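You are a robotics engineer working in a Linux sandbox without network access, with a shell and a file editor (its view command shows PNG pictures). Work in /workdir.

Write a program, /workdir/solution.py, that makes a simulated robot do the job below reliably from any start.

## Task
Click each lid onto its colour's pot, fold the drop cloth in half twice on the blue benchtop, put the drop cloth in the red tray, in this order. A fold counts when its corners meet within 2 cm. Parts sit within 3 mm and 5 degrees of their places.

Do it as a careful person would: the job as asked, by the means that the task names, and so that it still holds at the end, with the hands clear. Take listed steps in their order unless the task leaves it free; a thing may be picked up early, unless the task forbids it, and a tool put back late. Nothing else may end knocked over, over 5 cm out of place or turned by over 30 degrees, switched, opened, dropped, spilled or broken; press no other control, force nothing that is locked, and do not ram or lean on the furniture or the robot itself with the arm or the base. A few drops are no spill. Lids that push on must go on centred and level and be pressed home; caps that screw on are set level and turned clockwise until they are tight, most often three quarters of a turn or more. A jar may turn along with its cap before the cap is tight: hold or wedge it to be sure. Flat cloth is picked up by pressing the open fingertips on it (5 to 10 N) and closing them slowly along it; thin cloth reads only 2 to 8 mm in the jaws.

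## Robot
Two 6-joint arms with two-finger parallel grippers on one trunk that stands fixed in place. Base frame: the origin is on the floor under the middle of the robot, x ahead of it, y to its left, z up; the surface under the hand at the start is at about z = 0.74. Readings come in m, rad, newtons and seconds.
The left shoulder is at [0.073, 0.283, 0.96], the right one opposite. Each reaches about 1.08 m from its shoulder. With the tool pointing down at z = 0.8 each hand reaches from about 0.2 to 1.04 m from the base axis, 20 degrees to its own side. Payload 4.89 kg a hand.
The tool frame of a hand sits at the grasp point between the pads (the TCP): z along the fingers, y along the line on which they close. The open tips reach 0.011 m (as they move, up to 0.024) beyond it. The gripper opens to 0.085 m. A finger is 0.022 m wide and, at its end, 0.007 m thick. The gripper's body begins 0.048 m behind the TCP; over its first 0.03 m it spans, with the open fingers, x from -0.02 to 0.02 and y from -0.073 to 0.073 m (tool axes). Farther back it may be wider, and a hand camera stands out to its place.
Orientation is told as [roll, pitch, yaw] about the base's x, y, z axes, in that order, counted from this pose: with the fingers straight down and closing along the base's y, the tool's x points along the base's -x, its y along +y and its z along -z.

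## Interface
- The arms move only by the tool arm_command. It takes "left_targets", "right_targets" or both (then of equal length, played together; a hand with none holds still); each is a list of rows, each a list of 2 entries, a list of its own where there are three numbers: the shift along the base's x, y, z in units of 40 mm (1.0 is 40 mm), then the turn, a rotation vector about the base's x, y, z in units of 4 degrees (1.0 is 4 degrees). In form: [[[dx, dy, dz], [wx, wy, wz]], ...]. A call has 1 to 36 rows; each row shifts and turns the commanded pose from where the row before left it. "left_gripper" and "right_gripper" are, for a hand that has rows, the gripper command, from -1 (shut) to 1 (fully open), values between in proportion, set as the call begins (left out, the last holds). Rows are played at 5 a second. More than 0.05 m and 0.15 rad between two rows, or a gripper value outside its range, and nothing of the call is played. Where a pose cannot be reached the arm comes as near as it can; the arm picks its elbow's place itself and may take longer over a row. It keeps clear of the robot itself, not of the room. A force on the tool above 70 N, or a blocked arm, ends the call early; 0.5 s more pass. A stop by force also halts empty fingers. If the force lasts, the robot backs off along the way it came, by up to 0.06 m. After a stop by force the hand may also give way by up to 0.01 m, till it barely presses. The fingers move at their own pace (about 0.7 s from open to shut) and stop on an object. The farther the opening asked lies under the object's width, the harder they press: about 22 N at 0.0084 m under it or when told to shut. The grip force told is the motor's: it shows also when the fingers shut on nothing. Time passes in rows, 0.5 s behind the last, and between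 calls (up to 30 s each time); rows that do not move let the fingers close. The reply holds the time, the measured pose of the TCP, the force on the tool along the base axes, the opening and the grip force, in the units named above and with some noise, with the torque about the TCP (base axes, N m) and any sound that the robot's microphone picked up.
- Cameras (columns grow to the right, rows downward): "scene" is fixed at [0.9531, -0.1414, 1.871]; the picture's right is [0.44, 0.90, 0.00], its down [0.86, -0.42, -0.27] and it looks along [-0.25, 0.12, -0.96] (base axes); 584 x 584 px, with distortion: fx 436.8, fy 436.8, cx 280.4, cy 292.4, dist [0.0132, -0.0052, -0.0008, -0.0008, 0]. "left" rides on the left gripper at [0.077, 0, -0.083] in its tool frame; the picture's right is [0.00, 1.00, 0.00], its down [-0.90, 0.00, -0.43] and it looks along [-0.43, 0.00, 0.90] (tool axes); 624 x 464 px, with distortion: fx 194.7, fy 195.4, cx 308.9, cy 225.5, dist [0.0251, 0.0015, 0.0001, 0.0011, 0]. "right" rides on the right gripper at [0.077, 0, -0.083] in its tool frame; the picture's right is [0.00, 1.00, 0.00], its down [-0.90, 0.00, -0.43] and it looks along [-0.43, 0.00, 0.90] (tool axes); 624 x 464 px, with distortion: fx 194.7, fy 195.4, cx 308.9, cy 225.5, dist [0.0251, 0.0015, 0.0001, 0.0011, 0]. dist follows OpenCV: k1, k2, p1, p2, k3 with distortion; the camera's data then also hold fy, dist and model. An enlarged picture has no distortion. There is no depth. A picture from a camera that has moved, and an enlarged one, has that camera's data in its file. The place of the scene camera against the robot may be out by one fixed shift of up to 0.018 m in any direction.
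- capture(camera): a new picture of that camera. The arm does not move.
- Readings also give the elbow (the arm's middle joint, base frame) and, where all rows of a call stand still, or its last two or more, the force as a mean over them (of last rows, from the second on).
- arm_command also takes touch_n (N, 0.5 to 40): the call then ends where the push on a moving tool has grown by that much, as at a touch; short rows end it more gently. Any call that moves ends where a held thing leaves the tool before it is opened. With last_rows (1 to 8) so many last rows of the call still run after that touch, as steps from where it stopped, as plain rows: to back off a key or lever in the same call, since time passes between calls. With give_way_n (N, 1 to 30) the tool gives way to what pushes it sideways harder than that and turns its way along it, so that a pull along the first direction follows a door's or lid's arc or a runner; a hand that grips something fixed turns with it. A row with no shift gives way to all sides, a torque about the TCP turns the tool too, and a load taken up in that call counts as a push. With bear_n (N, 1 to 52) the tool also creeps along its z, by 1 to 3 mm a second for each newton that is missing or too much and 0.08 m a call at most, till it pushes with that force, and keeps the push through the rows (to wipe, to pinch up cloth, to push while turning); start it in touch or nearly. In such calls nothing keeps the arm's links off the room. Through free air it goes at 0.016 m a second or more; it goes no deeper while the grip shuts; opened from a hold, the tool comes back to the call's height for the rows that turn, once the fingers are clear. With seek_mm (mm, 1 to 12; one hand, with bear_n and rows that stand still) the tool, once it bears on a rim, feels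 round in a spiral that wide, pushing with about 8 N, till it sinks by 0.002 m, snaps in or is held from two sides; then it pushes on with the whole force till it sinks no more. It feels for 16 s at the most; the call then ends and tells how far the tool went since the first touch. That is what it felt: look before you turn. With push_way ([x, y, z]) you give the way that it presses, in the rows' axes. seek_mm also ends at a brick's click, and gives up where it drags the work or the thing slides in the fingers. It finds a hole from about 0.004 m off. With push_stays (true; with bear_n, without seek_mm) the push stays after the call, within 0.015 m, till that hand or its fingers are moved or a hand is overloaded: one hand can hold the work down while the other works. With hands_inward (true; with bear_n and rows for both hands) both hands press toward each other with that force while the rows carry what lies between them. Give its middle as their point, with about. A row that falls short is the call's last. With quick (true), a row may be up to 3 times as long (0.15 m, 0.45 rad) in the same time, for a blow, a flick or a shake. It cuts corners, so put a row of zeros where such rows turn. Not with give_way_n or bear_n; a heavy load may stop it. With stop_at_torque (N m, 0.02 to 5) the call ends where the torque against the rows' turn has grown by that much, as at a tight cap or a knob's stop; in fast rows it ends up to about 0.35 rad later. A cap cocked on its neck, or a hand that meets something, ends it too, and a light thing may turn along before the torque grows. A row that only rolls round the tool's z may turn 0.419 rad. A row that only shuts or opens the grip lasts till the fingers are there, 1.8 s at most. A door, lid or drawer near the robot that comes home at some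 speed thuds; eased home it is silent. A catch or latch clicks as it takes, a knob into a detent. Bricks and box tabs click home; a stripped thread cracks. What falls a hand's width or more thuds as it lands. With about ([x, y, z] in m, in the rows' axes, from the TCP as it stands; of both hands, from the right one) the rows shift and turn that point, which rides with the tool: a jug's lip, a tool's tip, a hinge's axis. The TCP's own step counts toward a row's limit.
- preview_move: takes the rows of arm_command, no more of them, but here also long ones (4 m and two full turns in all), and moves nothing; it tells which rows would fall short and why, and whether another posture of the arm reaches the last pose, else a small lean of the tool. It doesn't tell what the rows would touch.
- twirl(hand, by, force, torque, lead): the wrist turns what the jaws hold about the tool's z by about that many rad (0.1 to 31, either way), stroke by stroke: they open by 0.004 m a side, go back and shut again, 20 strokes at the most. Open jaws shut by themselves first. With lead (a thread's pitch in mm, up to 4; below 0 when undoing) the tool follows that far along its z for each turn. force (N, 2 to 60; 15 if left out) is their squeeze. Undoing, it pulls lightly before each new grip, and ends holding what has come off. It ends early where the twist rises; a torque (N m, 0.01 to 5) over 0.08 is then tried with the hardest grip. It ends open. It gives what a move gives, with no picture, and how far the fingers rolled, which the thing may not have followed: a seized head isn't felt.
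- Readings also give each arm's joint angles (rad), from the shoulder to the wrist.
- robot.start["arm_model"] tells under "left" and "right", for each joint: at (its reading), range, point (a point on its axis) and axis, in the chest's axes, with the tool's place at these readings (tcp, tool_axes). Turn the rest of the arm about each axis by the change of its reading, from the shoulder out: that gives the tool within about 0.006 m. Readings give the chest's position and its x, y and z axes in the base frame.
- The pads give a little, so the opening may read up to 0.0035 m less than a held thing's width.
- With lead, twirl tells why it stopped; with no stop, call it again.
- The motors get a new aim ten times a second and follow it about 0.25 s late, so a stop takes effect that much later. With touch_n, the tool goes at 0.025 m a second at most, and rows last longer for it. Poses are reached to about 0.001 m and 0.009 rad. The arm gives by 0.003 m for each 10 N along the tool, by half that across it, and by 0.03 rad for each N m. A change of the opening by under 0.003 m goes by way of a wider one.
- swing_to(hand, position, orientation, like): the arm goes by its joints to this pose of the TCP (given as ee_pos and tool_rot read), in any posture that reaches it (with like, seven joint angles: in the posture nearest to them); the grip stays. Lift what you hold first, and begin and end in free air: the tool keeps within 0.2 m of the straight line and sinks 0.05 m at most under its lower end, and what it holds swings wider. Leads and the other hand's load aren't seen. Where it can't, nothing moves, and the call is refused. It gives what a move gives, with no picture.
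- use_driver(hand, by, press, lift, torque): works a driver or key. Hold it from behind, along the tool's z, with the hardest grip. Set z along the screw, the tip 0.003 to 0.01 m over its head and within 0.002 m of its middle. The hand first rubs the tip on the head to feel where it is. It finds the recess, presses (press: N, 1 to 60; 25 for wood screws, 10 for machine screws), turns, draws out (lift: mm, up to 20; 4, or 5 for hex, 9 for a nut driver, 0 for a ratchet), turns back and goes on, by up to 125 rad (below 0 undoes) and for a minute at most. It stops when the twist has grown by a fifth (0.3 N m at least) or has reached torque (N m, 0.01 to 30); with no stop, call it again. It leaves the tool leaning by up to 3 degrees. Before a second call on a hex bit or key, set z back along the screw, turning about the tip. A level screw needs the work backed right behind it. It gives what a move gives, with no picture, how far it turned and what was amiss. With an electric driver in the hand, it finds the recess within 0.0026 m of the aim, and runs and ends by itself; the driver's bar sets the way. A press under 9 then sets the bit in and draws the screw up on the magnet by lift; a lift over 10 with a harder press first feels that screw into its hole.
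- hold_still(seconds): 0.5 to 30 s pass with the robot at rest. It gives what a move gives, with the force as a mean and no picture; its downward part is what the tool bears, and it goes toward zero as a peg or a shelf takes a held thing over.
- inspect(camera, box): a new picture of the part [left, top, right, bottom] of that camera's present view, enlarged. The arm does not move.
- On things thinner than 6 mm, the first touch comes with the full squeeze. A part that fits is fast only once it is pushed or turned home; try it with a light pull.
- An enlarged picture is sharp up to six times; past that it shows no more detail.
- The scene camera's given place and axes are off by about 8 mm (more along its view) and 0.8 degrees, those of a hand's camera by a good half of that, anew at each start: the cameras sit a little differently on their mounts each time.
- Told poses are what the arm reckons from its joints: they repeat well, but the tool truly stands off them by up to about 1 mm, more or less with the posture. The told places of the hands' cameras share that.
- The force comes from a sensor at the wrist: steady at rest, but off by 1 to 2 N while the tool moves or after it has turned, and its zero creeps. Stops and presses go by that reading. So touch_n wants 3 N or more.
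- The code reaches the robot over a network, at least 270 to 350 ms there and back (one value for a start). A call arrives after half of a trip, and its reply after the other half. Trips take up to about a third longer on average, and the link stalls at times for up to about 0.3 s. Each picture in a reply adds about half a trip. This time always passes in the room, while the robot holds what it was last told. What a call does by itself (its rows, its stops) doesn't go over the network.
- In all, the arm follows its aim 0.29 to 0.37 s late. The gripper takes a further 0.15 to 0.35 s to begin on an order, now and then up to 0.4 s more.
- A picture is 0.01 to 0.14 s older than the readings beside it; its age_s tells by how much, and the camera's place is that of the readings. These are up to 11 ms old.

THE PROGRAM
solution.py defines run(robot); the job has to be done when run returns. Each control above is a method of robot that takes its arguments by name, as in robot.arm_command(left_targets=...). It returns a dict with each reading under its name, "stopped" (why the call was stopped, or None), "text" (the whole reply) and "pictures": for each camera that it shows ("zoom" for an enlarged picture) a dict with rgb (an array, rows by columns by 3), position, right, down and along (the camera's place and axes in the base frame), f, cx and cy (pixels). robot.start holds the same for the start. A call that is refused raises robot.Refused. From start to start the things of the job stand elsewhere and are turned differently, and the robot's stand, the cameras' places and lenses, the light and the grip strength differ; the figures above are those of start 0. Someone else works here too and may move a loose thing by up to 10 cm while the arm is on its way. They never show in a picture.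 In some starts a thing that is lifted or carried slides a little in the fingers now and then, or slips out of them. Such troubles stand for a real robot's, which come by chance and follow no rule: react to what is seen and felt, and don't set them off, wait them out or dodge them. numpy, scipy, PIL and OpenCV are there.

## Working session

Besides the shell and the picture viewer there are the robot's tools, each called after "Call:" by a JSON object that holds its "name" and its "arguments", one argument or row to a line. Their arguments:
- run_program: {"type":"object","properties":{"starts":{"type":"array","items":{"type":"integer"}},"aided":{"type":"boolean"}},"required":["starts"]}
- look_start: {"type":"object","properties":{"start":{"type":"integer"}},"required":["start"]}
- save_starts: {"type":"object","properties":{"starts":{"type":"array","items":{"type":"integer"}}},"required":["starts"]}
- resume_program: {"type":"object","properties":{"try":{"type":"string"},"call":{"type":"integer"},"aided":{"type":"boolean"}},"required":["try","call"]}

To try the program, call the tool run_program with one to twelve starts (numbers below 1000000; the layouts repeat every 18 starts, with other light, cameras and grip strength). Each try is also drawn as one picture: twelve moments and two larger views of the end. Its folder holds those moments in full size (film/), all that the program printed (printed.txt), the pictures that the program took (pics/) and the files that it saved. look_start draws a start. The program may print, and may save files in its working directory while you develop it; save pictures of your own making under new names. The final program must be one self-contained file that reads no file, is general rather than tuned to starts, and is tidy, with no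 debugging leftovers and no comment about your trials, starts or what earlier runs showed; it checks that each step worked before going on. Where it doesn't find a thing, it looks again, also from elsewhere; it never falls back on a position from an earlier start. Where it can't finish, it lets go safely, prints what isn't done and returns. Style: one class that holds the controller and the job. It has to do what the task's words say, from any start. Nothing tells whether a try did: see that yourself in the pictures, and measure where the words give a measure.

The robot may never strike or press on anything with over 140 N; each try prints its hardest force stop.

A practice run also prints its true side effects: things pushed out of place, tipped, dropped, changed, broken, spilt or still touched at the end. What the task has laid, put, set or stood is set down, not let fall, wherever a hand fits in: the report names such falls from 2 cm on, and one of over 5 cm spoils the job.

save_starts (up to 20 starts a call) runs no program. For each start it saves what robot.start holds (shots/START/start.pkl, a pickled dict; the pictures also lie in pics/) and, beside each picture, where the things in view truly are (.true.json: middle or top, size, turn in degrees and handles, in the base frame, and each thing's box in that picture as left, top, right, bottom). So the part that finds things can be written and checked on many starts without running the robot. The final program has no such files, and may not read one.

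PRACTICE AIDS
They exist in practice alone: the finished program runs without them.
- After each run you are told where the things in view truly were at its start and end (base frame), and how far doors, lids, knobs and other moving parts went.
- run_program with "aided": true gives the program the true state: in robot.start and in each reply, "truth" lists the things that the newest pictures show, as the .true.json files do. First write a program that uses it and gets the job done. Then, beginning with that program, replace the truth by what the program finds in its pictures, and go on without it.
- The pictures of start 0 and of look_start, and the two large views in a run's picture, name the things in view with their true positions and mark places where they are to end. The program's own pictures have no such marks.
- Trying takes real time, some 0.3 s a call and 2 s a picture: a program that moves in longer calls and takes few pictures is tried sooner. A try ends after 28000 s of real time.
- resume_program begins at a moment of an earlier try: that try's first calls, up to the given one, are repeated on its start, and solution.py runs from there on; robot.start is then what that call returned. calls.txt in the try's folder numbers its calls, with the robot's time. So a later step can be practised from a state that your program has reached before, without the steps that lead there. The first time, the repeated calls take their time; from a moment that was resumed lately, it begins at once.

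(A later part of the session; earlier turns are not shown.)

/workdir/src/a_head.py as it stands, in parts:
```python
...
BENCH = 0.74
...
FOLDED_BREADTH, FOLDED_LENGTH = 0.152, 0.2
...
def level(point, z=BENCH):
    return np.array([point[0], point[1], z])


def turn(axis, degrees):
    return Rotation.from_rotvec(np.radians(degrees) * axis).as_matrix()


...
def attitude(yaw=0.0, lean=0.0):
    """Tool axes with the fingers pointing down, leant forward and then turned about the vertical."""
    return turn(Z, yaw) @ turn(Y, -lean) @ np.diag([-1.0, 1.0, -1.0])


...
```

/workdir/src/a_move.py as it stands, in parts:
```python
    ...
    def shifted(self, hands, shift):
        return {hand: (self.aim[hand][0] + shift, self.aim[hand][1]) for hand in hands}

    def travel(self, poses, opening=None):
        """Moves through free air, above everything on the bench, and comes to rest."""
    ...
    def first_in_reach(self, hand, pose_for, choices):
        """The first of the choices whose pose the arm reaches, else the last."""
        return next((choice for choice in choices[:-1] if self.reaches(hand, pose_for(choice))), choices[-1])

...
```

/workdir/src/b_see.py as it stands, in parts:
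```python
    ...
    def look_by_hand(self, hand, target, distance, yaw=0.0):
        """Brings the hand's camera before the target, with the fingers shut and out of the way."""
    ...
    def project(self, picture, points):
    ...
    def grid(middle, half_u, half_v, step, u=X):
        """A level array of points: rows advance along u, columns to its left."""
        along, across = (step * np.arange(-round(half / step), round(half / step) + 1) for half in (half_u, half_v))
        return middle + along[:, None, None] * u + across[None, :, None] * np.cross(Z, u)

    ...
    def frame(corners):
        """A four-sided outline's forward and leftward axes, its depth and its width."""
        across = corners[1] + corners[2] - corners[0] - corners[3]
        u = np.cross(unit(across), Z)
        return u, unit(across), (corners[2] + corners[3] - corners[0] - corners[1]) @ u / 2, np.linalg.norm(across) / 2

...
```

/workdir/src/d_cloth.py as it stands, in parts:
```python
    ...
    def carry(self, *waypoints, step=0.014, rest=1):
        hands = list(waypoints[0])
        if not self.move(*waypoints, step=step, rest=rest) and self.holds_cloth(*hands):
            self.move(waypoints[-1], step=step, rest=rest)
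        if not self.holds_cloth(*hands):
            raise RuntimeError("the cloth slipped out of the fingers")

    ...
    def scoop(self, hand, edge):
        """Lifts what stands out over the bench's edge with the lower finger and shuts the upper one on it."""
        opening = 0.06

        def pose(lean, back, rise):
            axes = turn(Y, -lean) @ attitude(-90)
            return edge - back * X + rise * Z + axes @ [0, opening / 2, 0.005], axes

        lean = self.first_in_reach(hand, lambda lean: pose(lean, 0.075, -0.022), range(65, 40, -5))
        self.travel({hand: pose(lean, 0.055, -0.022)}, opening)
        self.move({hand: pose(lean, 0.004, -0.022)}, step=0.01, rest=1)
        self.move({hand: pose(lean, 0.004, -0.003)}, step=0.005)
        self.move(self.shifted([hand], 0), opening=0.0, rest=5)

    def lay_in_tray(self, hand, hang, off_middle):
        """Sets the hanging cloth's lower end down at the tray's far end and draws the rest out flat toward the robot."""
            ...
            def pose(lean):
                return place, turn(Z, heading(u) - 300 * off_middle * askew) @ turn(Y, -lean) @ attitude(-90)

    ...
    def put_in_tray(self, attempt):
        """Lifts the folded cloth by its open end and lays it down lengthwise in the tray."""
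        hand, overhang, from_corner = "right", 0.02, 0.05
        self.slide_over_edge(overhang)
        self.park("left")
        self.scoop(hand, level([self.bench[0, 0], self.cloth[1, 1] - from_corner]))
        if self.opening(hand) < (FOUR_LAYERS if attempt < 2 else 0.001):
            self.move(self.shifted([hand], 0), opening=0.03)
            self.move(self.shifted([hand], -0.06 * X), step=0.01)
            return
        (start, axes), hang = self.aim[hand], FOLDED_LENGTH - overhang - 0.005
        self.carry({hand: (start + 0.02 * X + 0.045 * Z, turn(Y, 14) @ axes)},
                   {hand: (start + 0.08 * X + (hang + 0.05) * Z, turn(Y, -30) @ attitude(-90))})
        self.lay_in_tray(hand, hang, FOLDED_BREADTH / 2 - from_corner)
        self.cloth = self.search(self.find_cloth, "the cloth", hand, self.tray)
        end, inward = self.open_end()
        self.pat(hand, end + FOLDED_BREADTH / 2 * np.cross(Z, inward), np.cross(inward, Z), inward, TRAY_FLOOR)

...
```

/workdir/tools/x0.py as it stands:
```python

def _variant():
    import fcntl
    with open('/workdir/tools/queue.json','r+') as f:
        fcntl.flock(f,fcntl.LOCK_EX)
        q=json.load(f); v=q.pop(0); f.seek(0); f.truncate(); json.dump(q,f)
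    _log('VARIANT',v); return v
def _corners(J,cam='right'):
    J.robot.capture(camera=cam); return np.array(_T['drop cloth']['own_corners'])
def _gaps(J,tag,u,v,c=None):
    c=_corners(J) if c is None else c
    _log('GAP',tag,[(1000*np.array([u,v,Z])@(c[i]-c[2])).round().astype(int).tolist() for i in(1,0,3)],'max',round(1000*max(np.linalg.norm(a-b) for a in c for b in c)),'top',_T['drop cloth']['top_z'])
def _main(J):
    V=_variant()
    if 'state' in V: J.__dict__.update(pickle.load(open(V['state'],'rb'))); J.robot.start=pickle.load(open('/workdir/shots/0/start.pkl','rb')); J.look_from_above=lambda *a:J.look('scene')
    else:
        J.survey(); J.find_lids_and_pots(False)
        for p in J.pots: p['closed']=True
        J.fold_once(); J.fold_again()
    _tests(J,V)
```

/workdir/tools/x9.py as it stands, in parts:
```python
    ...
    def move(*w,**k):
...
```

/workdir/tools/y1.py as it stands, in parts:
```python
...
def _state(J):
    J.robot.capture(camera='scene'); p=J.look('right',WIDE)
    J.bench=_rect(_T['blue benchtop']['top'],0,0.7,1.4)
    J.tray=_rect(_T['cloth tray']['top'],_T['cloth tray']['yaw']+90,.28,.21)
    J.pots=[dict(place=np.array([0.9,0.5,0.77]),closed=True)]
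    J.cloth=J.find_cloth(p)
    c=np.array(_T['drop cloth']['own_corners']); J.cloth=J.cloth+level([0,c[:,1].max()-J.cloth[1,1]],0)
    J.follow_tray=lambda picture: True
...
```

Call:
{"name": "run_program", "arguments": {
  "starts": [360,361,362,365,368,369,372,373,374],
  "aided": true
}}

```text
start 360: the program ran to its end; ended at 121 s after 58 calls; force stops 0; side effects: drop cloth is still touched; picture: runs/076_start360/film.png
truly, at the start (base frame, m): red pot lid middle [0.819, 0.471, 0.746], turned -1.0 degrees; orange pot lid middle [0.697, 0.293, 0.746], turned 41.0 degrees; yellow pot lid middle [0.697, 0.366, 0.746], turned -90.0 degrees; green pot lid middle [0.643, 0.457, 0.746], turned 13.0 degrees; blue pot lid middle [0.675, 0.161, 0.746], turned -11.0 degrees; purple pot lid middle [0.75, 0.219, 0.746], turned -176.0 degrees; pink pot lid middle [0.603, 0.186, 0.746], turned -2.0 degrees; black pot lid middle [0.613, 0.299, 0.746], turned 55.0 degrees; drop cloth middle [0.773, -0.071, 0.741], its own corners [[0.633, 0.135, 0.741], [0.614, -0.262, 0.741], [0.911, -0.273, 0.741], [0.93, 0.115, 0.741]], 100% lying open; blue benchtop top [0.935, -0.05, 0.74], turned 0.0 degrees; cloth tray top [0.765, -0.428, 0.744], turned -79.0 degrees; paint pot set middle [0.865, 0.285, 0.758], turned -90.0 degrees
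truly, at the end (base frame, m): red pot lid middle [0.819, 0.471, 0.746], turned -1.0 degrees; orange pot lid middle [0.697, 0.293, 0.746], turned 41.0 degrees; yellow pot lid middle [0.697, 0.366, 0.746], turned -90.0 degrees; green pot lid middle [0.643, 0.457, 0.746], turned 13.0 degrees; blue pot lid middle [0.675, 0.161, 0.746], turned -11.0 degrees; purple pot lid middle [0.75, 0.219, 0.746], turned -176.0 degrees; pink pot lid middle [0.603, 0.186, 0.746], turned -2.0 degrees; black pot lid middle [0.613, 0.299, 0.746], turned 55.0 degrees; drop cloth middle [0.674, -0.048, 0.902], its own corners [[0.666, 0.147, 1.027], [0.667, -0.239, 1.026], [0.672, -0.246, 0.759], [0.67, 0.148, 0.758]], 10% lying open; blue benchtop top [0.935, -0.05, 0.74], turned 0.0 degrees; cloth tray top [0.765, -0.428, 0.744], turned -79.0 degrees; red tray middle [0.765, -0.428, 0.755], turned -79.0 degrees; paint pot set middle [0.865, 0.285, 0.758], turned -90.0 degrees
crashed

start 361: the program ran to its end; ended at 645 s after 327 calls; force stops 0; side effects: none; picture: runs/076_start361/film.png
truly, at the start (base frame, m): red pot lid middle [0.741, 0.264, 0.746], turned 4.0 degrees; orange pot lid middle [0.611, 0.209, 0.746], turned -29.0 degrees; yellow pot lid middle [0.692, 0.331, 0.746], turned -31.0 degrees; green pot lid middle [0.667, 0.42, 0.746], turned -95.0 degrees; blue pot lid middle [0.74, 0.511, 0.746], turned -67.0 degrees; purple pot lid middle [0.765, 0.349, 0.746], turned -170.0 degrees; pink pot lid middle [0.822, 0.455, 0.746], turned 171.0 degrees; black pot lid middle [0.596, 0.325, 0.746], turned -121.0 degrees; drop cloth middle [0.79, -0.09, 0.741], its own corners [[0.638, 0.107, 0.741], [0.643, -0.29, 0.741], [0.94, -0.283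, 0.741], [0.935, 0.105, 0.741]], 100% lying open; blue benchtop top [0.935, -0.05, 0.74], turned 0.0 degrees; cloth tray top [0.901, -0.447, 0.744], turned -88.0 degrees; paint pot set middle [0.865, 0.285, 0.758], turned -90.0 degrees
truly, at the end (base frame, m): red pot lid middle [0.741, 0.264, 0.746], turned 4.0 degrees; orange pot lid middle [0.611, 0.209, 0.746], turned -29.0 degrees; yellow pot lid middle [0.692, 0.331, 0.746], turned -31.0 degrees; green pot lid middle [0.667, 0.42, 0.746], turned -95.0 degrees; blue pot lid middle [0.74, 0.511, 0.746], turned -67.0 degrees; purple pot lid middle [0.765, 0.349, 0.746], turned -170.0 degrees; pink pot lid middle [0.822, 0.455, 0.746], turned 171.0 degrees; black pot lid middle [0.596, 0.325, 0.746], turned -121.0 degrees; drop cloth middle [0.736, -0.146, 0.744], its own corners [[0.652, -0.069, 0.745], [0.634, -0.074, 0.743], [0.635, -0.077, 0.741], [0.659, -0.066, 0.747]], 27% lying open; blue benchtop top [0.935, -0.05, 0.74], turned 0.0 degrees; cloth tray top [0.901, -0.447, 0.744], turned -88.0 degrees; red tray middle [0.901, -0.447, 0.755], turned -88.0 degrees

start 362: the program ran to its end; ended at 664 s after 337 calls; force stops 0; side effects: none; picture: runs/076_start362/film.png
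truly, at the start (base frame, m): red pot lid middle [0.639, 0.242, 0.746], turned -157.0 degrees; orange pot lid middle [0.628, 0.095, 0.746], turned -38.0 degrees; yellow pot lid middle [0.73, 0.422, 0.746], turned 99.0 degrees; green pot lid middle [0.717, 0.207, 0.746], turned -4.0 degrees; blue pot lid middle [0.673, 0.307, 0.746], turned 178.0 degrees; purple pot lid middle [0.757, 0.108, 0.746], turned 43.0 degrees; pink pot lid middle [0.751, 0.289, 0.746], turned -94.0 degrees; black pot lid middle [0.608, 0.177, 0.746], turned 8.0 degrees; drop cloth middle [0.8, -0.178, 0.741], its own corners [[0.637, 0.01, 0.741], [0.665, -0.386, 0.741], [0.961, -0.362, 0.741], [0.934, 0.024, 0.741]], 100% lying open; blue benchtop top [0.935, -0.15, 0.74], turned 0.0 degrees; cloth tray top [0.89, -0.566, 0.744], turned -109.0 degrees; paint pot set middle [0.865, 0.185, 0.758], turned -90.0 degrees
truly, at the end (base frame, m): red pot lid middle [0.639, 0.242, 0.746], turned -157.0 degrees; orange pot lid middle [0.628, 0.095, 0.746], turned -38.0 degrees; yellow pot lid middle [0.73, 0.422, 0.746], turned 99.0 degrees; green pot lid middle [0.717, 0.207, 0.746], turned -4.0 degrees; blue pot lid middle [0.673, 0.307, 0.746], turned 178.0 degrees; purple pot lid middle [0.757, 0.108, 0.746], turned 43.0 degrees; pink pot lid middle [0.751, 0.289, 0.746], turned -94.0 degrees; black pot lid middle [0.608, 0.177, 0.746], turned 8.0 degrees; drop cloth middle [0.76, -0.158, 0.749], its own corners [[0.665, -0.087, 0.745], [0.643, -0.082, 0.741], [0.621, -0.144, 0.743], [0.865, -0.105, 0.743]], 30% lying open; blue benchtop top [0.935, -0.15, 0.74], turned 0.0 degrees; cloth tray top [0.89, -0.566, 0.744], turned -109.0 degrees; paint pot set middle [0.865, 0.185, 0.758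], turned -90.0 degrees
crashed

start 365: the program ran to its end; ended at 129 s after 58 calls; force stops 0; side effects: drop cloth is still touched; picture: runs/076_start365/film.png
truly, at the start (base frame, m): red pot lid middle [0.696, 0.315, 0.746], turned 10.0 degrees; orange pot lid middle [0.708, 0.169, 0.746], turned -164.0 degrees; yellow pot lid middle [0.767, 0.398, 0.746], turned -180.0 degrees; green pot lid middle [0.868, 0.454, 0.746], turned -116.0 degrees; blue pot lid middle [0.638, 0.214, 0.746], turned -34.0 degrees; purple pot lid middle [0.635, 0.136, 0.746], turned 88.0 degrees; pink pot lid middle [0.643, 0.423, 0.746], turned 16.0 degrees; black pot lid middle [0.629, 0.296, 0.746], turned 21.0 degrees; drop cloth middle [0.819, -0.074, 0.741], its own corners [[0.667, 0.123, 0.741], [0.672, -0.274, 0.741], [0.969, -0.267, 0.741], [0.964, 0.121, 0.741]], 99% lying open; blue benchtop top [0.935, -0.05, 0.74], turned 0.0 degrees; cloth tray top [0.815, -0.475, 0.744], turned -100.0 degrees; paint pot set middle [0.865, 0.285, 0.758], turned -90.0 degrees
truly, at the end (base frame, m): red pot lid middle [0.696, 0.315, 0.746], turned 10.0 degrees; orange pot lid middle [0.708, 0.169, 0.746], turned -164.0 degrees; yellow pot lid middle [0.767, 0.398, 0.746], turned -180.0 degrees; green pot lid middle [0.868, 0.454, 0.746], turned -116.0 degrees; blue pot lid middle [0.638, 0.214, 0.746], turned -34.0 degrees; purple pot lid middle [0.635, 0.136, 0.746], turned 88.0 degrees; pink pot lid middle [0.643, 0.423, 0.746], turned 16.0 degrees; drop cloth middle [0.678, -0.071, 0.9], its own corners [[0.672, 0.124, 1.025], [0.672, -0.265, 1.026], [0.673, -0.269, 0.756], [0.673, 0.124, 0.756]], 11% lying open; blue benchtop top [0.935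, -0.05, 0.74], turned 0.0 degrees; cloth tray top [0.815, -0.475, 0.744], turned -100.0 degrees; paint pot set middle [0.865, 0.285, 0.758], turned -90.0 degrees; red tray middle [0.815, -0.475, 0.755], turned -100.0 degrees
crashed

start 368: the program ran to its end; ended at 396 s after 213 calls; force stops 0; side effects: none; picture: runs/076_start368/film.png
truly, at the start (base frame, m): red pot lid middle [0.75, 0.335, 0.746], turned 8.0 degrees; orange pot lid middle [0.667, 0.346, 0.746], turned 110.0 degrees; yellow pot lid middle [0.639, 0.487, 0.746], turned -50.0 degrees; green pot lid middle [0.744, 0.454, 0.746], turned 30.0 degrees; blue pot lid middle [0.719, 0.536, 0.746], turned 115.0 degrees; purple pot lid middle [0.684, 0.255, 0.746], turned 57.0 degrees; pink pot lid middle [0.924, 0.596, 0.746], turned 174.0 degrees; black pot lid middle [0.599, 0.23, 0.746], turned 4.0 degrees; drop cloth middle [0.764, 0.006, 0.741], its own corners [[0.602, 0.194, 0.741], [0.628, -0.202, 0.741], [0.925, -0.178, 0.741], [0.898, 0.208, 0.741]], 100% lying open; blue benchtop top [0.935, 0.05, 0.74], turned 0.0 degrees; cloth tray top [0.785, -0.374, 0.744], turned -104.0 degrees
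truly, at the end (base frame, m): red pot lid middle [0.751, 0.361, 0.746], turned 7.0 degrees; orange pot lid middle [0.66, 0.363, 0.746], turned 122.0 degrees; yellow pot lid middle [0.639, 0.487, 0.746], turned -50.0 degrees; green pot lid middle [0.744, 0.454, 0.746], turned 30.0 degrees; blue pot lid middle [0.719, 0.536, 0.746], turned 115.0 degrees; purple pot lid middle [0.686, 0.343, 0.76], turned 89.0 degrees; pink pot lid middle [0.924, 0.596, 0.746], turned 174.0 degrees; black pot lid middle [0.588, 0.243, 0.746], turned 32.0 degrees; drop cloth middle [0.685, 0.006, 0.729], its own corners [[0.872, 0.064, 0.744], [0.566, 0.079, 0.649], [0.573, 0.082, 0.649], [0.865, 0.078, 0.745]], 40% lying open; blue benchtop top [0.935, 0.05, 0.74], turned 0.0 degrees; cloth tray top [0.785, -0.374, 0.744], turned -104.0 degrees
crashed

start 369: the program ran to its end; ended at 655 s after 328 calls; force stops 0; side effects: none; picture: runs/076_start369/film.png
truly, at the start (base frame, m): red pot lid middle [0.739, 0.282, 0.746], turned 44.0 degrees; orange pot lid middle [0.662, 0.086, 0.746], turned -109.0 degrees; yellow pot lid middle [0.607, 0.192, 0.746], turned 15.0 degrees; green pot lid middle [0.834, 0.391, 0.746], turned 146.0 degrees; blue pot lid middle [0.638, 0.279, 0.746], turned -44.0 degrees; purple pot lid middle [0.764, 0.169, 0.746], turned 1.0 degrees; pink pot lid middle [0.751, 0.443, 0.746], turned 40.0 degrees; black pot lid middle [0.751, 0.08, 0.746], turned -91.0 degrees; drop cloth middle [0.82, -0.191, 0.741], its own corners [[0.651, -0.009, 0.741], [0.692, -0.404, 0.741], [0.987, -0.37, 0.741], [0.947, 0.016, 0.741]], 100% lying open; blue benchtop top [0.935, -0.15, 0.74], turned 0.0 degrees; cloth tray top [0.876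, -0.541, 0.744], turned -86.0 degrees
truly, at the end (base frame, m): red pot lid middle [0.739, 0.282, 0.746], turned 44.0 degrees; orange pot lid middle [0.662, 0.086, 0.746], turned -109.0 degrees; yellow pot lid middle [0.607, 0.192, 0.746], turned 15.0 degrees; green pot lid middle [0.834, 0.391, 0.746], turned 146.0 degrees; blue pot lid middle [0.638, 0.279, 0.746], turned -44.0 degrees; purple pot lid middle [0.764, 0.169, 0.746], turned 1.0 degrees; pink pot lid middle [0.751, 0.443, 0.746], turned 40.0 degrees; black pot lid middle [0.751, 0.08, 0.746], turned -91.0 degrees; drop cloth middle [0.756, -0.166, 0.746], its own corners [[0.659, -0.094, 0.752], [0.638, -0.087, 0.742], [0.636, -0.092, 0.742], [0.845, -0.243, 0.753]], 29% lying open; blue benchtop top [0.935, -0.15, 0.74], turned 0.0 degrees; cloth tray top [0.876, -0.541, 0.744], turned -86.0 degrees; paint pot set middle [0.865, 0.185, 0.758], turned -90.0 degrees; red tray middle [0.876, -0.541, 0.755], turned -86.0 degrees

start 372: the program ran to its end; ended at 689 s after 338 calls; force stops 0; side effects: none; picture: runs/076_start372/film.png
truly, at the start (base frame, m): red pot lid middle [0.695, 0.322, 0.746], turned -108.0 degrees; orange pot lid middle [0.636, 0.142, 0.746], turned -159.0 degrees; yellow pot lid middle [0.665, 0.409, 0.746], turned -71.0 degrees; green pot lid middle [0.711, 0.251, 0.746], turned -22.0 degrees; blue pot lid middle [0.634, 0.214, 0.746], turned 66.0 degrees; purple pot lid middle [0.71, 0.105, 0.746], turned -48.0 degrees; pink pot lid middle [0.93, 0.445, 0.746], turned 13.0 degrees; black pot lid middle [0.63, 0.28, 0.746], turned -4.0 degrees; drop cloth middle [0.764, -0.133, 0.741], its own corners [[0.592, 0.047, 0.741], [0.639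, -0.348, 0.741], [0.934, -0.309, 0.741], [0.887, 0.076, 0.741]], 100% lying open; blue benchtop top [0.935, -0.1, 0.74], turned 0.0 degrees; cloth tray top [0.875, -0.538, 0.744], turned -99.0 degrees; paint pot set middle [0.865, 0.235, 0.758], turned -90.0 degrees
truly, at the end (base frame, m): red pot lid middle [0.695, 0.322, 0.746], turned -108.0 degrees; orange pot lid middle [0.636, 0.142, 0.746], turned -159.0 degrees; yellow pot lid middle [0.665, 0.409, 0.746], turned -71.0 degrees; green pot lid middle [0.711, 0.251, 0.746], turned -22.0 degrees; blue pot lid middle [0.634, 0.214, 0.746], turned 66.0 degrees; purple pot lid middle [0.71, 0.105, 0.746], turned -48.0 degrees; pink pot lid middle [0.93, 0.445, 0.746], turned 13.0 degrees; black pot lid middle [0.63, 0.28, 0.746], turned -4.0 degrees; drop cloth middle [0.74, -0.158, 0.744], its own corners [[0.652, -0.086, 0.745], [0.635, -0.089, 0.743], [0.636, -0.092, 0.741], [0.659, -0.084, 0.747]], 28% lying open; blue benchtop top [0.935, -0.1, 0.74], turned 0.0 degrees; cloth tray top [0.875, -0.538, 0.744], turned -99.0 degrees; red tray middle [0.875, -0.538, 0.755], turned -99.0 degrees

start 373: the program ran to its end; ended at 624 s after 327 calls; force stops 0; side effects: none; picture: runs/076_start373/film.png
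truly, at the start (base frame, m): red pot lid middle [0.615, 0.26, 0.746], turned -79.0 degrees; orange pot lid middle [0.63, 0.364, 0.746], turned -10.0 degrees; yellow pot lid middle [0.632, 0.433, 0.746], turned 131.0 degrees; green pot lid middle [0.631, 0.529, 0.746], turned 51.0 degrees; blue pot lid middle [0.739, 0.294, 0.746], turned -99.0 degrees; purple pot lid middle [0.707, 0.2, 0.746], turned 118.0 degrees; pink pot lid middle [0.727, 0.376, 0.746], turned -140.0 degrees; black pot lid middle [0.775, 0.532, 0.746], turned 120.0 degrees; drop cloth middle [0.786, -0.043, 0.741], its own corners [[0.622, 0.144, 0.741], [0.652, -0.252, 0.741], [0.948, -0.227, 0.741], [0.919, 0.16, 0.741]], 100% lying open; blue benchtop top [0.935, 0.0, 0.74], turned 0.0 degrees; cloth tray top [0.896, -0.389, 0.744], turned -111.0 degrees; paint pot set middle [0.865, 0.335, 0.758], turned -90.0 degrees
truly, at the end (base frame, m): red pot lid middle [0.615, 0.26, 0.746], turned -79.0 degrees; orange pot lid middle [0.63, 0.364, 0.746], turned -10.0 degrees; yellow pot lid middle [0.632, 0.433, 0.746], turned 131.0 degrees; green pot lid middle [0.631, 0.529, 0.746], turned 51.0 degrees; blue pot lid middle [0.739, 0.294, 0.746], turned -99.0 degrees; purple pot lid middle [0.722, 0.226, 0.746], turned 147.0 degrees; pink pot lid middle [0.727, 0.376, 0.746], turned -140.0 degrees; black pot lid middle [0.775, 0.532, 0.746], turned 120.0 degrees; drop cloth middle [0.733, -0.073, 0.743], its own corners [[0.645, -0.001, 0.747], [0.632, 0.002, 0.742], [0.632, -0.002, 0.741], [0.653, 0.001, 0.747]], 26% lying open; blue benchtop top [0.935, 0.0, 0.74], turned 0.0 degrees; cloth tray top [0.896, -0.389, 0.744], turned -111.0 degrees; red tray middle [0.896, -0.389, 0.755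], turned -111.0 degrees

start 374: the program ran to its end; ended at 671 s after 327 calls; force stops 0; side effects: none; picture: runs/076_start374/film.png
truly, at the start (base frame, m): red pot lid middle [0.742, 0.259, 0.746], turned 114.0 degrees; orange pot lid middle [0.763, 0.097, 0.746], turned 101.0 degrees; yellow pot lid middle [0.658, 0.442, 0.746], turned -97.0 degrees; green pot lid middle [0.741, 0.189, 0.746], turned 13.0 degrees; blue pot lid middle [0.64, 0.093, 0.746], turned 123.0 degrees; purple pot lid middle [0.65, 0.207, 0.746], turned 177.0 degrees; pink pot lid middle [0.733, 0.358, 0.746], turned -9.0 degrees; black pot lid middle [0.659, 0.317, 0.746], turned -163.0 degrees; drop cloth middle [0.826, -0.143, 0.741], its own corners [[0.664, 0.045, 0.741], [0.69, -0.351, 0.741], [0.987, -0.328, 0.741], [0.96, 0.059, 0.741]], 100% lying open; blue benchtop top [0.935, -0.1, 0.74], turned 0.0 degrees; cloth tray top [0.842, -0.507, 0.744], turned -88.0 degrees; paint pot set middle [0.865, 0.235, 0.758], turned -90.0 degrees
truly, at the end (base frame, m): red pot lid middle [0.742, 0.259, 0.746], turned 114.0 degrees; orange pot lid middle [0.761, 0.104, 0.746], turned 94.0 degrees; yellow pot lid middle [0.658, 0.442, 0.746], turned -97.0 degrees; green pot lid middle [0.741, 0.189, 0.746], turned 13.0 degrees; blue pot lid middle [0.64, 0.096, 0.746], turned 125.0 degrees; purple pot lid middle [0.65, 0.207, 0.746], turned 177.0 degrees; pink pot lid middle [0.733, 0.358, 0.746], turned -9.0 degrees; black pot lid middle [0.659, 0.317, 0.746], turned -163.0 degrees; drop cloth middle [0.755, -0.197, 0.748], its own corners [[0.649, -0.211, 0.741], [0.659, -0.084, 0.742], [0.65, -0.09, 0.741], [0.674, -0.296, 0.749]], 32% lying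 open; blue benchtop top [0.935, -0.1, 0.74], turned 0.0 degrees; cloth tray top [0.842, -0.507, 0.744], turned -88.0 degrees; red tray middle [0.842, -0.507, 0.755], turned -88.0 degrees
```

```bash
cd /workdir; for d in runs/076_*; do echo $d; grep -h "GAP fold\|GAP laid\|Error" $d/log.txt | cut -c1-100; done; ./py - <<'E'
import cv2, glob, numpy as np
rows=[]
for d in sorted(glob.glob('runs/076_*')):
    L=sorted(glob.glob(d+'/laid*.png'))
    if not L: continue
    row=[]
    for f in L:
        a=cv2.imread(f); h=cv2.resize(cv2.imread(f.replace('laid','hang'))[:150,:150],(100,131))
        im=np.hstack([a[:,12:-12],h]); cv2.putText(im,d[-3:]+' '+f[-6:-4],(3,15),0,0.5,(0,0,255),1); row.append(im)
    row+= [np.zeros_like(row[0])]*(6-len(row)); rows.append(np.hstack(row))
cv2.imwrite('/tmp/m2.png',np.vstack(rows))
E
```

```text
runs/076_start360
    raise RuntimeError("the cloth's lower half would not lie flat")
RuntimeError: the cloth's lower half would not lie flat
runs/076_start361
GAP fold [[-2, 1, 1], [-3, -1, 6], [-2, 3, 8]] max 9 top 0.756
GAP laid 0.060 [[-1, 3, 1], [1, 5, 4], [5, 6, 7]] max 10 top 0.755
GAP laid 0.050 [[-2, 2, 2], [3, 4, 3], [8, 6, 7]] max 12 top 0.755
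GAP laid 0.070 [[-1, 3, 2], [6, 7, 3], [12, 8, 7]] max 16 top 0.758
GAP laid 0.060 [[-1, 3, 1], [10, 7, 3], [16, 9, 6]] max 19 top 0.76
GAP laid 0.050 [[-2, 3, 1], [13, 7, 4], [18, 9, 6]] max 21 top 0.761
GAP laid 0.070 [[-1, 3, 2], [17, 8, 4], [24, 11, 6]] max 27 top 0.763
runs/076_start362
GAP fold [[-3, 2, 2], [3, -2, 6], [3, 2, 8]] max 9 top 0.755
GAP laid 0.060 [[1, 3, 1], [2, -1, 3], [6, 1, 6]] max 9 top 0.755
GAP laid 0.050 [[-2, 3, 1], [3, 0, 3], [9, 1, 6]] max 12 top 0.756
GAP laid 0.070 [[0, 4, 1], [8, 2, 3], [14, 4, 5]] max 15 top 0.758
GAP laid 0.060 [[0, 4, 1], [12, 2, 3], [18, 4, 5]] max 19 top 0.76
GAP laid 0.050 [[0, 3, 2], [17, 3, 4], [23, 5, 5]] max 24 top 0.762
GAP laid 0.070 [[22, 62, -2], [44, 57, 2], [244, 39, 0]] max 247 top 0.774
AttributeError: 'NoneType' object has no attribute 'mean'
runs/076_start365
    raise RuntimeError("the cloth's lower half would not lie flat")
RuntimeError: the cloth's lower half would not lie flat
runs/076_start368
GAP fold [[0, 3, 3], [-6, 399, 3], [-19, 392, 4]] max 399 top 0.755
    raise RuntimeError("the folded cloth would not slide to the bench's edge")
RuntimeError: the folded cloth would not slide to the bench's edge
runs/076_start369
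GAP fold [[-5, 2, 1], [-1, -2, 7], [4, 2, 8]] max 11 top 0.755
GAP laid 0.060 [[0, 6, 2], [1, 3, 5], [5, 1, 7]] max 9 top 0.755
GAP laid 0.070 [[-1, 5, 1], [4, 3, 4], [9, 2, 6]] max 12 top 0.755
GAP laid 0.050 [[-1, 4, 1], [5, 3, 3], [11, 2, 6]] max 13 top 0.757
GAP laid 0.060 [[-1, 4, 2], [10, 3, 4], [15, 3, 6]] max 17 top 0.759
GAP laid 0.070 [[-1, 4, 2], [12, 4, 5], [18, 5, 6]] max 20 top 0.761
GAP laid 0.050 [[2, 5, 0], [23, -2, 10], [209, -151, 11]] max 259 top 0.768
runs/076_start372
GAP fold [[-4, 1, 1], [-1, -3, 4], [3, -1, 6]] max 9 top 0.759
GAP laid 0.070 [[1, 6, 1], [1, 4, 4], [5, 3, 6]] max 8 top 0.754
GAP laid 0.060 [[1, 5, 1], [4, 4, 4], [8, 4, 6]] max 11 top 0.756
GAP laid 0.050 [[-1, 4, 1], [4, 3, 3], [9, 4, 6]] max 12 top 0.756
GAP laid 0.070 [[0, 5, 2], [8, 5, 4], [13, 6, 6]] max 16 top 0.759
GAP laid 0.060 [[0, 4, 2], [12, 5, 4], [17, 6, 5]] max 19 top 0.76
GAP laid 0.050 [[-1, 3, 2], [16, 6, 4], [23, 8, 6]] max 25 top 0.762
runs/076_start373
GAP fold [[-3, 2, 1], [5, -5, 6], [5, 4, 8]] max 12 top 0.771
GAP laid 0.050 [[-2, 4, 2], [-3, -3, 4], [6, 0, 6]] max 10 top 0.755
GAP laid 0.070 [[-1, 4, 2], [1, -1, 4], [10, 2, 6]] max 12 top 0.755
GAP laid 0.060 [[0, 4, 1], [4, 0, 4], [13, 2, 6]] max 14 top 0.755
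GAP laid 0.050 [[-1, 4, 1], [6, 1, 5], [15, 3, 6]] max 17 top 0.757
GAP laid 0.070 [[0, 5, 1], [10, 1, 6], [18, 4, 7]] max 20 top 0.758
GAP laid 0.060 [[0, 4, 1], [13, 1, 6], [21, 3, 6]] max 22 top 0.759
runs/076_start374
GAP fold [[-2, 4, 2], [8, -8, 5], [6, -1, 10]] max 16 top 0.762
GAP laid 0.050 [[3, 3, 1], [-2, -5, 5], [6, -2, 7]] max 10 top 0.761
GAP laid 0.070 [[3, 4, 1], [4, -2, 4], [12, 1, 7]] max 14 top 0.758
GAP laid 0.060 [[3, 5, 1], [8, -1, 5], [16, 2, 7]] max 18 top 0.759
GAP laid 0.050 [[3, 4, 0], [13, 1, 4], [22, 4, 5]] max 23 top 0.763
GAP laid 0.070 [[5, 6, -1], [30, -5, 5], [226, 2, 0]] max 226 top 0.79
GAP laid 0.060 [[9, 6, 1], [-1, -121, 0], [24, -206, 8]] max 213 top 0.774
```

View /tmp/m2.png

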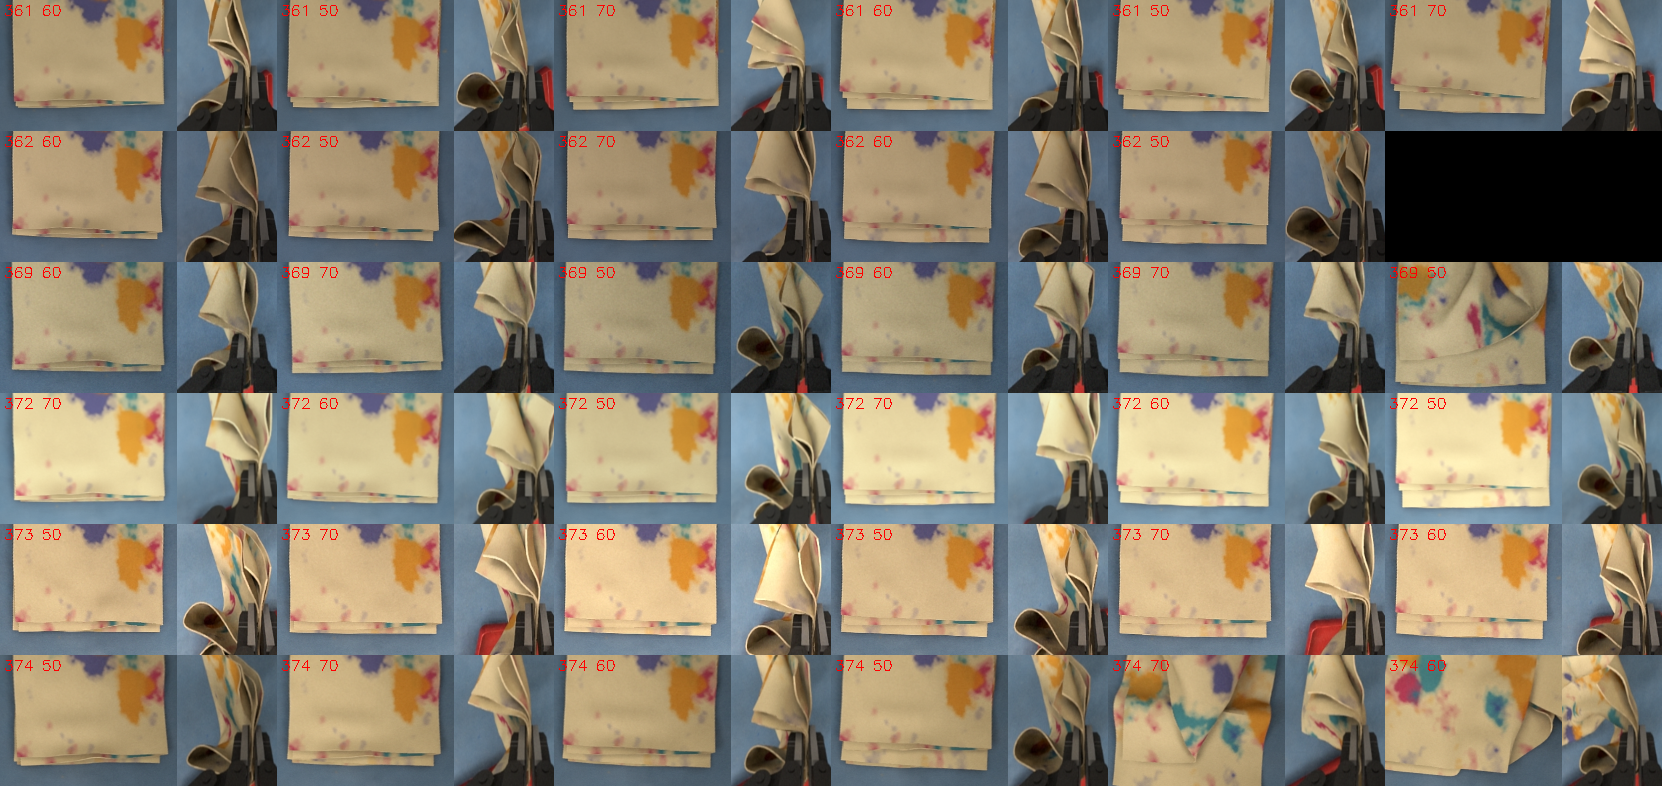

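```bash
cd /workdir && python3 - <<'E'
p='src/d_cloth.py'; s=open(p).read()
old=s[s.index("        def pose(lean, back, rise):"):s.index("        self.move(self.shifted([hand], 0), opening=0.0, rest=5)")]
new='''        def pose(lean, back):
            axes = turn(Y, -lean) @ attitude(-90)
            return edge - back * X - 0.022 * Z + axes @ [0, opening / 2, 0.005], axes

        lean = self.first_in_reach(hand, lambda lean: pose(lean, 0.075), range(65, 40, -5))
        self.travel({hand: pose(lean, 0.055)}, opening)
        if not self.move({hand: pose(lean, 0.004)}, step=0.004, rest=1, touch_n=6):
            self.move(self.shifted([hand], -0.005 * X))
        self.move(self.shifted([hand], 0.019 * Z), step=0.005)
'''
s=s.replace(old,new).replace('"right", 0.02, 0.05\n','"right", 0.02, 0.058\n')
open(p,'w').write(s)
E
diff src/d_cloth.py keep/src_v2/d_cloth.py | grep -c '^<'
sed -n '1,/J.follow_tray=/p' tools/y1.py > tools/y3.py; cat >> tools/y3.py <<'E'
def _main(J):
    V=_variant(); _state(J)
    hand, overhang, from_corner = "right", 0.02, V[0]
    J.scoop(hand, level([J.bench[0, 0]+V[1], J.cloth[1, 1] - from_corner]))
    J.follow_tray=lambda picture: K.update(hang=picture) or True
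    (start, axes), hang = J.aim[hand], FOLDED_LENGTH - overhang - 0.005
    J.carry({hand: (start + 0.02 * X + 0.045 * Z, turn(Y, 14) @ axes)},
               {hand: (start + 0.08 * X + (hang + 0.05) * Z, turn(Y, -30) @ attitude(-90))})
    J.lay_in_tray(hand, hang, FOLDED_BREADTH / 2 - from_corner)
    p=J.look_by_hand(hand,J.tray.mean(axis=0),0.3)
    u,v,_,_=J.frame(J.tray)
    _gaps(J,'laid %.3f'%from_corner,u,v,np.array(_T['drop cloth']['own_corners']))
    c,r=J.project(p,J.grid(level(J.tray.mean(axis=0)-0.06*u,BENCH+0.005),0.075,0.11,0.001,u)[::-1,::-1])
    a=cv2.remap(np.asarray(p['rgb'])[...,::-1].copy(),c.astype(np.float32),r.astype(np.float32),cv2.INTER_LINEAR)
    a=np.hstack([a,K['hang']['rgb'][170:321,200:350,::-1]]); cv2.putText(a,str(V),(3,15),0,0.5,(255,0,0),1)
    cv2.imwrite('laid.png',a)
E
echo '[[0.044,-0.01],[0.05,-0.01],[0.058,-0.01],[0.05,-0.01],[0.058,-0.01],[0.058,0.0]]' > tools/queue.json; ./mk tools/dev.py tools/x0.py tools/y3.py
```

```text
9
1175 solution.py
```

Call:
{"name": "resume_program", "arguments": {
  "try": "073_start2025",
  "call": 230,
  "aided": true
}}

```text
start 2025: the program ran to its end; ended at 487 s after 25 calls; force stops 0; side effects: none; picture: runs/077_start2025/film.png
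truly, at the start (base frame, m): red pot lid middle [0.739, 0.282, 0.746], turned 44.0 degrees; orange pot lid middle [0.662, 0.086, 0.746], turned -109.0 degrees; yellow pot lid middle [0.607, 0.192, 0.746], turned 15.0 degrees; green pot lid middle [0.834, 0.391, 0.746], turned 146.0 degrees; blue pot lid middle [0.638, 0.279, 0.746], turned -44.0 degrees; purple pot lid middle [0.764, 0.169, 0.746], turned 1.0 degrees; pink pot lid middle [0.751, 0.443, 0.746], turned 40.0 degrees; black pot lid middle [0.751, 0.08, 0.746], turned -91.0 degrees; drop cloth middle [0.82, -0.191, 0.741], its own corners [[0.651, -0.009, 0.741], [0.692, -0.404, 0.741], [0.987, -0.37, 0.741], [0.947, 0.016, 0.741]], 100% lying open; blue benchtop top [0.935, -0.15, 0.74], turned 0.0 degrees; cloth tray top [0.876, -0.541, 0.744], turned -86.0 degrees; paint pot set middle [0.865, 0.185, 0.758], turned -90.0 degrees
truly, at the end (base frame, m): red pot lid middle [0.837, 0.278, 0.774], turned 44.0 degrees; orange pot lid middle [0.837, 0.218, 0.774], turned -108.0 degrees; yellow pot lid middle [0.838, 0.158, 0.774], turned 16.0 degrees; green pot lid middle [0.838, 0.098, 0.774], turned 153.0 degrees; blue pot lid middle [0.897, 0.278, 0.774], turned -43.0 degrees; purple pot lid middle [0.897, 0.218, 0.774], turned 1.0 degrees; pink pot lid middle [0.898, 0.158, 0.774], turned 41.0 degrees; black pot lid middle [0.898, 0.098, 0.774], turned -90.0 degrees; drop cloth middle [0.871, -0.534, 0.747], its own corners [[0.768, -0.473, 0.748], [0.767, -0.474, 0.747], [0.768, -0.475, 0.745], [0.774, -0.471, 0.752]], 26% lying open; blue benchtop top [0.935, -0.15, 0.74], turned 0.0 degrees; cloth tray top [0.876, -0.541, 0.744], turned -86.0 degrees; red tray middle [0.876, -0.541, 0.755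], turned -86.0 degrees
```

Call:
{"name": "resume_program", "arguments": {
  "try": "073_start2025",
  "call": 230,
  "aided": true
}}

```text
start 2025: the program ran to its end; ended at 486 s after 25 calls; force stops 0; side effects: none; picture: runs/078_start2025/film.png
truly, at the start (base frame, m): red pot lid middle [0.739, 0.282, 0.746], turned 44.0 degrees; orange pot lid middle [0.662, 0.086, 0.746], turned -109.0 degrees; yellow pot lid middle [0.607, 0.192, 0.746], turned 15.0 degrees; green pot lid middle [0.834, 0.391, 0.746], turned 146.0 degrees; blue pot lid middle [0.638, 0.279, 0.746], turned -44.0 degrees; purple pot lid middle [0.764, 0.169, 0.746], turned 1.0 degrees; pink pot lid middle [0.751, 0.443, 0.746], turned 40.0 degrees; black pot lid middle [0.751, 0.08, 0.746], turned -91.0 degrees; drop cloth middle [0.82, -0.191, 0.741], its own corners [[0.651, -0.009, 0.741], [0.692, -0.404, 0.741], [0.987, -0.37, 0.741], [0.947, 0.016, 0.741]], 100% lying open; blue benchtop top [0.935, -0.15, 0.74], turned 0.0 degrees; cloth tray top [0.876, -0.541, 0.744], turned -86.0 degrees; paint pot set middle [0.865, 0.185, 0.758], turned -90.0 degrees
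truly, at the end (base frame, m): red pot lid middle [0.837, 0.278, 0.774], turned 44.0 degrees; orange pot lid middle [0.837, 0.218, 0.774], turned -108.0 degrees; yellow pot lid middle [0.838, 0.158, 0.774], turned 16.0 degrees; green pot lid middle [0.838, 0.098, 0.774], turned 153.0 degrees; blue pot lid middle [0.897, 0.278, 0.774], turned -43.0 degrees; purple pot lid middle [0.897, 0.218, 0.774], turned 1.0 degrees; pink pot lid middle [0.898, 0.158, 0.774], turned 41.0 degrees; black pot lid middle [0.898, 0.098, 0.774], turned -90.0 degrees; drop cloth middle [0.87, -0.536, 0.747], its own corners [[0.769, -0.473, 0.749], [0.768, -0.474, 0.747], [0.77, -0.475, 0.745], [0.775, -0.472, 0.752]], 26% lying open; blue benchtop top [0.935, -0.15, 0.74], turned 0.0 degrees; cloth tray top [0.876, -0.541, 0.744], turned -86.0 degrees; red tray middle [0.876, -0.541, 0.755], turned -86.0 degrees
```

Call:
{"name": "resume_program", "arguments": {
  "try": "073_start2025",
  "call": 230,
  "aided": true
}}

```text
start 2025: the program ran to its end; ended at 486 s after 25 calls; force stops 0; side effects: none; picture: runs/079_start2025/film.png
truly, at the start (base frame, m): red pot lid middle [0.739, 0.282, 0.746], turned 44.0 degrees; orange pot lid middle [0.662, 0.086, 0.746], turned -109.0 degrees; yellow pot lid middle [0.607, 0.192, 0.746], turned 15.0 degrees; green pot lid middle [0.834, 0.391, 0.746], turned 146.0 degrees; blue pot lid middle [0.638, 0.279, 0.746], turned -44.0 degrees; purple pot lid middle [0.764, 0.169, 0.746], turned 1.0 degrees; pink pot lid middle [0.751, 0.443, 0.746], turned 40.0 degrees; black pot lid middle [0.751, 0.08, 0.746], turned -91.0 degrees; drop cloth middle [0.82, -0.191, 0.741], its own corners [[0.651, -0.009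, 0.741], [0.692, -0.404, 0.741], [0.987, -0.37, 0.741], [0.947, 0.016, 0.741]], 100% lying open; blue benchtop top [0.935, -0.15, 0.74], turned 0.0 degrees; cloth tray top [0.876, -0.541, 0.744], turned -86.0 degrees; paint pot set middle [0.865, 0.185, 0.758], turned -90.0 degrees
truly, at the end (base frame, m): red pot lid middle [0.837, 0.278, 0.774], turned 44.0 degrees; orange pot lid middle [0.837, 0.218, 0.774], turned -108.0 degrees; yellow pot lid middle [0.838, 0.158, 0.774], turned 16.0 degrees; green pot lid middle [0.838, 0.098, 0.774], turned 153.0 degrees; blue pot lid middle [0.897, 0.278, 0.774], turned -43.0 degrees; purple pot lid middle [0.897, 0.218, 0.774], turned 1.0 degrees; pink pot lid middle [0.898, 0.158, 0.774], turned 41.0 degrees; black pot lid middle [0.898, 0.098, 0.774], turned -90.0 degrees; drop cloth middle [0.87, -0.537, 0.747], its own corners [[0.769, -0.472, 0.748], [0.768, -0.473, 0.747], [0.769, -0.476, 0.745], [0.775, -0.471, 0.751]], 26% lying open; blue benchtop top [0.935, -0.15, 0.74], turned 0.0 degrees; cloth tray top [0.876, -0.541, 0.744], turned -86.0 degrees; red tray middle [0.876, -0.541, 0.755], turned -86.0 degrees
```

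Call:
{"name": "resume_program", "arguments": {
  "try": "073_start3000",
  "call": 210,
  "aided": true
}}

```text
start 3000: the program ran to its end; ended at 453 s after 25 calls; force stops 0; side effects: none; picture: runs/080_start3000/film.png
truly, at the start (base frame, m): red pot lid middle [0.695, 0.322, 0.746], turned -108.0 degrees; orange pot lid middle [0.636, 0.142, 0.746], turned -159.0 degrees; yellow pot lid middle [0.665, 0.409, 0.746], turned -71.0 degrees; green pot lid middle [0.711, 0.251, 0.746], turned -22.0 degrees; blue pot lid middle [0.634, 0.214, 0.746], turned 66.0 degrees; purple pot lid middle [0.71, 0.105, 0.746], turned -48.0 degrees; pink pot lid middle [0.93, 0.445, 0.746], turned 13.0 degrees; black pot lid middle [0.63, 0.28, 0.746], turned -4.0 degrees; drop cloth middle [0.764, -0.133, 0.741], its own corners [[0.592, 0.047, 0.741], [0.639, -0.348, 0.741], [0.934, -0.309, 0.741], [0.887, 0.076, 0.741]], 100% lying open; blue benchtop top [0.935, -0.1, 0.74], turned 0.0 degrees; cloth tray top [0.875, -0.538, 0.744], turned -99.0 degrees; paint pot set middle [0.865, 0.235, 0.758], turned -90.0 degrees
truly, at the end (base frame, m): red pot lid middle [0.837, 0.326, 0.774], turned -107.0 degrees; orange pot lid middle [0.837, 0.266, 0.774], turned -158.0 degrees; yellow pot lid middle [0.837, 0.206, 0.774], turned -71.0 degrees; green pot lid middle [0.837, 0.146, 0.774], turned -22.0 degrees; blue pot lid middle [0.897, 0.326, 0.774], turned 106.0 degrees; purple pot lid middle [0.897, 0.266, 0.774], turned -18.0 degrees; pink pot lid middle [0.897, 0.206, 0.774], turned 13.0 degrees; black pot lid middle [0.897, 0.146, 0.774], turned -5.0 degrees; drop cloth middle [0.874, -0.536, 0.75], its own corners [[0.783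, -0.46, 0.749], [0.794, -0.451, 0.745], [0.783, -0.457, 0.745], [0.792, -0.461, 0.753]], 26% lying open; blue benchtop top [0.935, -0.1, 0.74], turned 0.0 degrees; cloth tray top [0.875, -0.538, 0.744], turned -99.0 degrees; red tray middle [0.875, -0.538, 0.755], turned -99.0 degrees
```

Call:
{"name": "resume_program", "arguments": {
  "try": "073_start3000",
  "call": 210,
  "aided": true
}}

```text
start 3000: the program ran to its end; ended at 452 s after 25 calls; force stops 0; side effects: none; picture: runs/081_start3000/film.png
truly, at the start (base frame, m): red pot lid middle [0.695, 0.322, 0.746], turned -108.0 degrees; orange pot lid middle [0.636, 0.142, 0.746], turned -159.0 degrees; yellow pot lid middle [0.665, 0.409, 0.746], turned -71.0 degrees; green pot lid middle [0.711, 0.251, 0.746], turned -22.0 degrees; blue pot lid middle [0.634, 0.214, 0.746], turned 66.0 degrees; purple pot lid middle [0.71, 0.105, 0.746], turned -48.0 degrees; pink pot lid middle [0.93, 0.445, 0.746], turned 13.0 degrees; black pot lid middle [0.63, 0.28, 0.746], turned -4.0 degrees; drop cloth middle [0.764, -0.133, 0.741], its own corners [[0.592, 0.047, 0.741], [0.639, -0.348, 0.741], [0.934, -0.309, 0.741], [0.887, 0.076, 0.741]], 100% lying open; blue benchtop top [0.935, -0.1, 0.74], turned 0.0 degrees; cloth tray top [0.875, -0.538, 0.744], turned -99.0 degrees; paint pot set middle [0.865, 0.235, 0.758], turned -90.0 degrees
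truly, at the end (base frame, m): red pot lid middle [0.837, 0.326, 0.774], turned -107.0 degrees; orange pot lid middle [0.837, 0.266, 0.774], turned -158.0 degrees; yellow pot lid middle [0.837, 0.206, 0.774], turned -71.0 degrees; green pot lid middle [0.837, 0.146, 0.774], turned -22.0 degrees; blue pot lid middle [0.897, 0.326, 0.774], turned 106.0 degrees; purple pot lid middle [0.897, 0.266, 0.774], turned -18.0 degrees; pink pot lid middle [0.897, 0.206, 0.774], turned 13.0 degrees; black pot lid middle [0.897, 0.146, 0.774], turned -5.0 degrees; drop cloth middle [0.869, -0.536, 0.748], its own corners [[0.78, -0.456, 0.75], [0.793, -0.447, 0.745], [0.782, -0.454, 0.745], [0.789, -0.458, 0.754]], 26% lying open; blue benchtop top [0.935, -0.1, 0.74], turned 0.0 degrees; cloth tray top [0.875, -0.538, 0.744], turned -99.0 degrees; red tray middle [0.875, -0.538, 0.755], turned -99.0 degrees
```

Call:
{"name": "resume_program", "arguments": {
  "try": "073_start3000",
  "call": 210,
  "aided": true
}}

```text
start 3000: the program ran to its end; ended at 454 s after 26 calls; force stops 0; side effects: none; picture: runs/082_start3000/film.png
truly, at the start (base frame, m): red pot lid middle [0.695, 0.322, 0.746], turned -108.0 degrees; orange pot lid middle [0.636, 0.142, 0.746], turned -159.0 degrees; yellow pot lid middle [0.665, 0.409, 0.746], turned -71.0 degrees; green pot lid middle [0.711, 0.251, 0.746], turned -22.0 degrees; blue pot lid middle [0.634, 0.214, 0.746], turned 66.0 degrees; purple pot lid middle [0.71, 0.105, 0.746], turned -48.0 degrees; pink pot lid middle [0.93, 0.445, 0.746], turned 13.0 degrees; black pot lid middle [0.63, 0.28, 0.746], turned -4.0 degrees; drop cloth middle [0.764, -0.133, 0.741], its own corners [[0.592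, 0.047, 0.741], [0.639, -0.348, 0.741], [0.934, -0.309, 0.741], [0.887, 0.076, 0.741]], 100% lying open; blue benchtop top [0.935, -0.1, 0.74], turned 0.0 degrees; cloth tray top [0.875, -0.538, 0.744], turned -99.0 degrees; paint pot set middle [0.865, 0.235, 0.758], turned -90.0 degrees
truly, at the end (base frame, m): red pot lid middle [0.837, 0.326, 0.774], turned -107.0 degrees; orange pot lid middle [0.837, 0.266, 0.774], turned -158.0 degrees; yellow pot lid middle [0.837, 0.206, 0.774], turned -71.0 degrees; green pot lid middle [0.837, 0.146, 0.774], turned -22.0 degrees; blue pot lid middle [0.897, 0.326, 0.774], turned 106.0 degrees; purple pot lid middle [0.897, 0.266, 0.774], turned -18.0 degrees; pink pot lid middle [0.897, 0.206, 0.774], turned 13.0 degrees; black pot lid middle [0.897, 0.146, 0.774], turned -5.0 degrees; drop cloth middle [0.869, -0.535, 0.748], its own corners [[0.78, -0.456, 0.75], [0.791, -0.447, 0.745], [0.781, -0.454, 0.745], [0.789, -0.458, 0.754]], 26% lying open; blue benchtop top [0.935, -0.1, 0.74], turned 0.0 degrees; cloth tray top [0.875, -0.538, 0.744], turned -99.0 degrees; red tray middle [0.875, -0.538, 0.755], turned -99.0 degrees
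```

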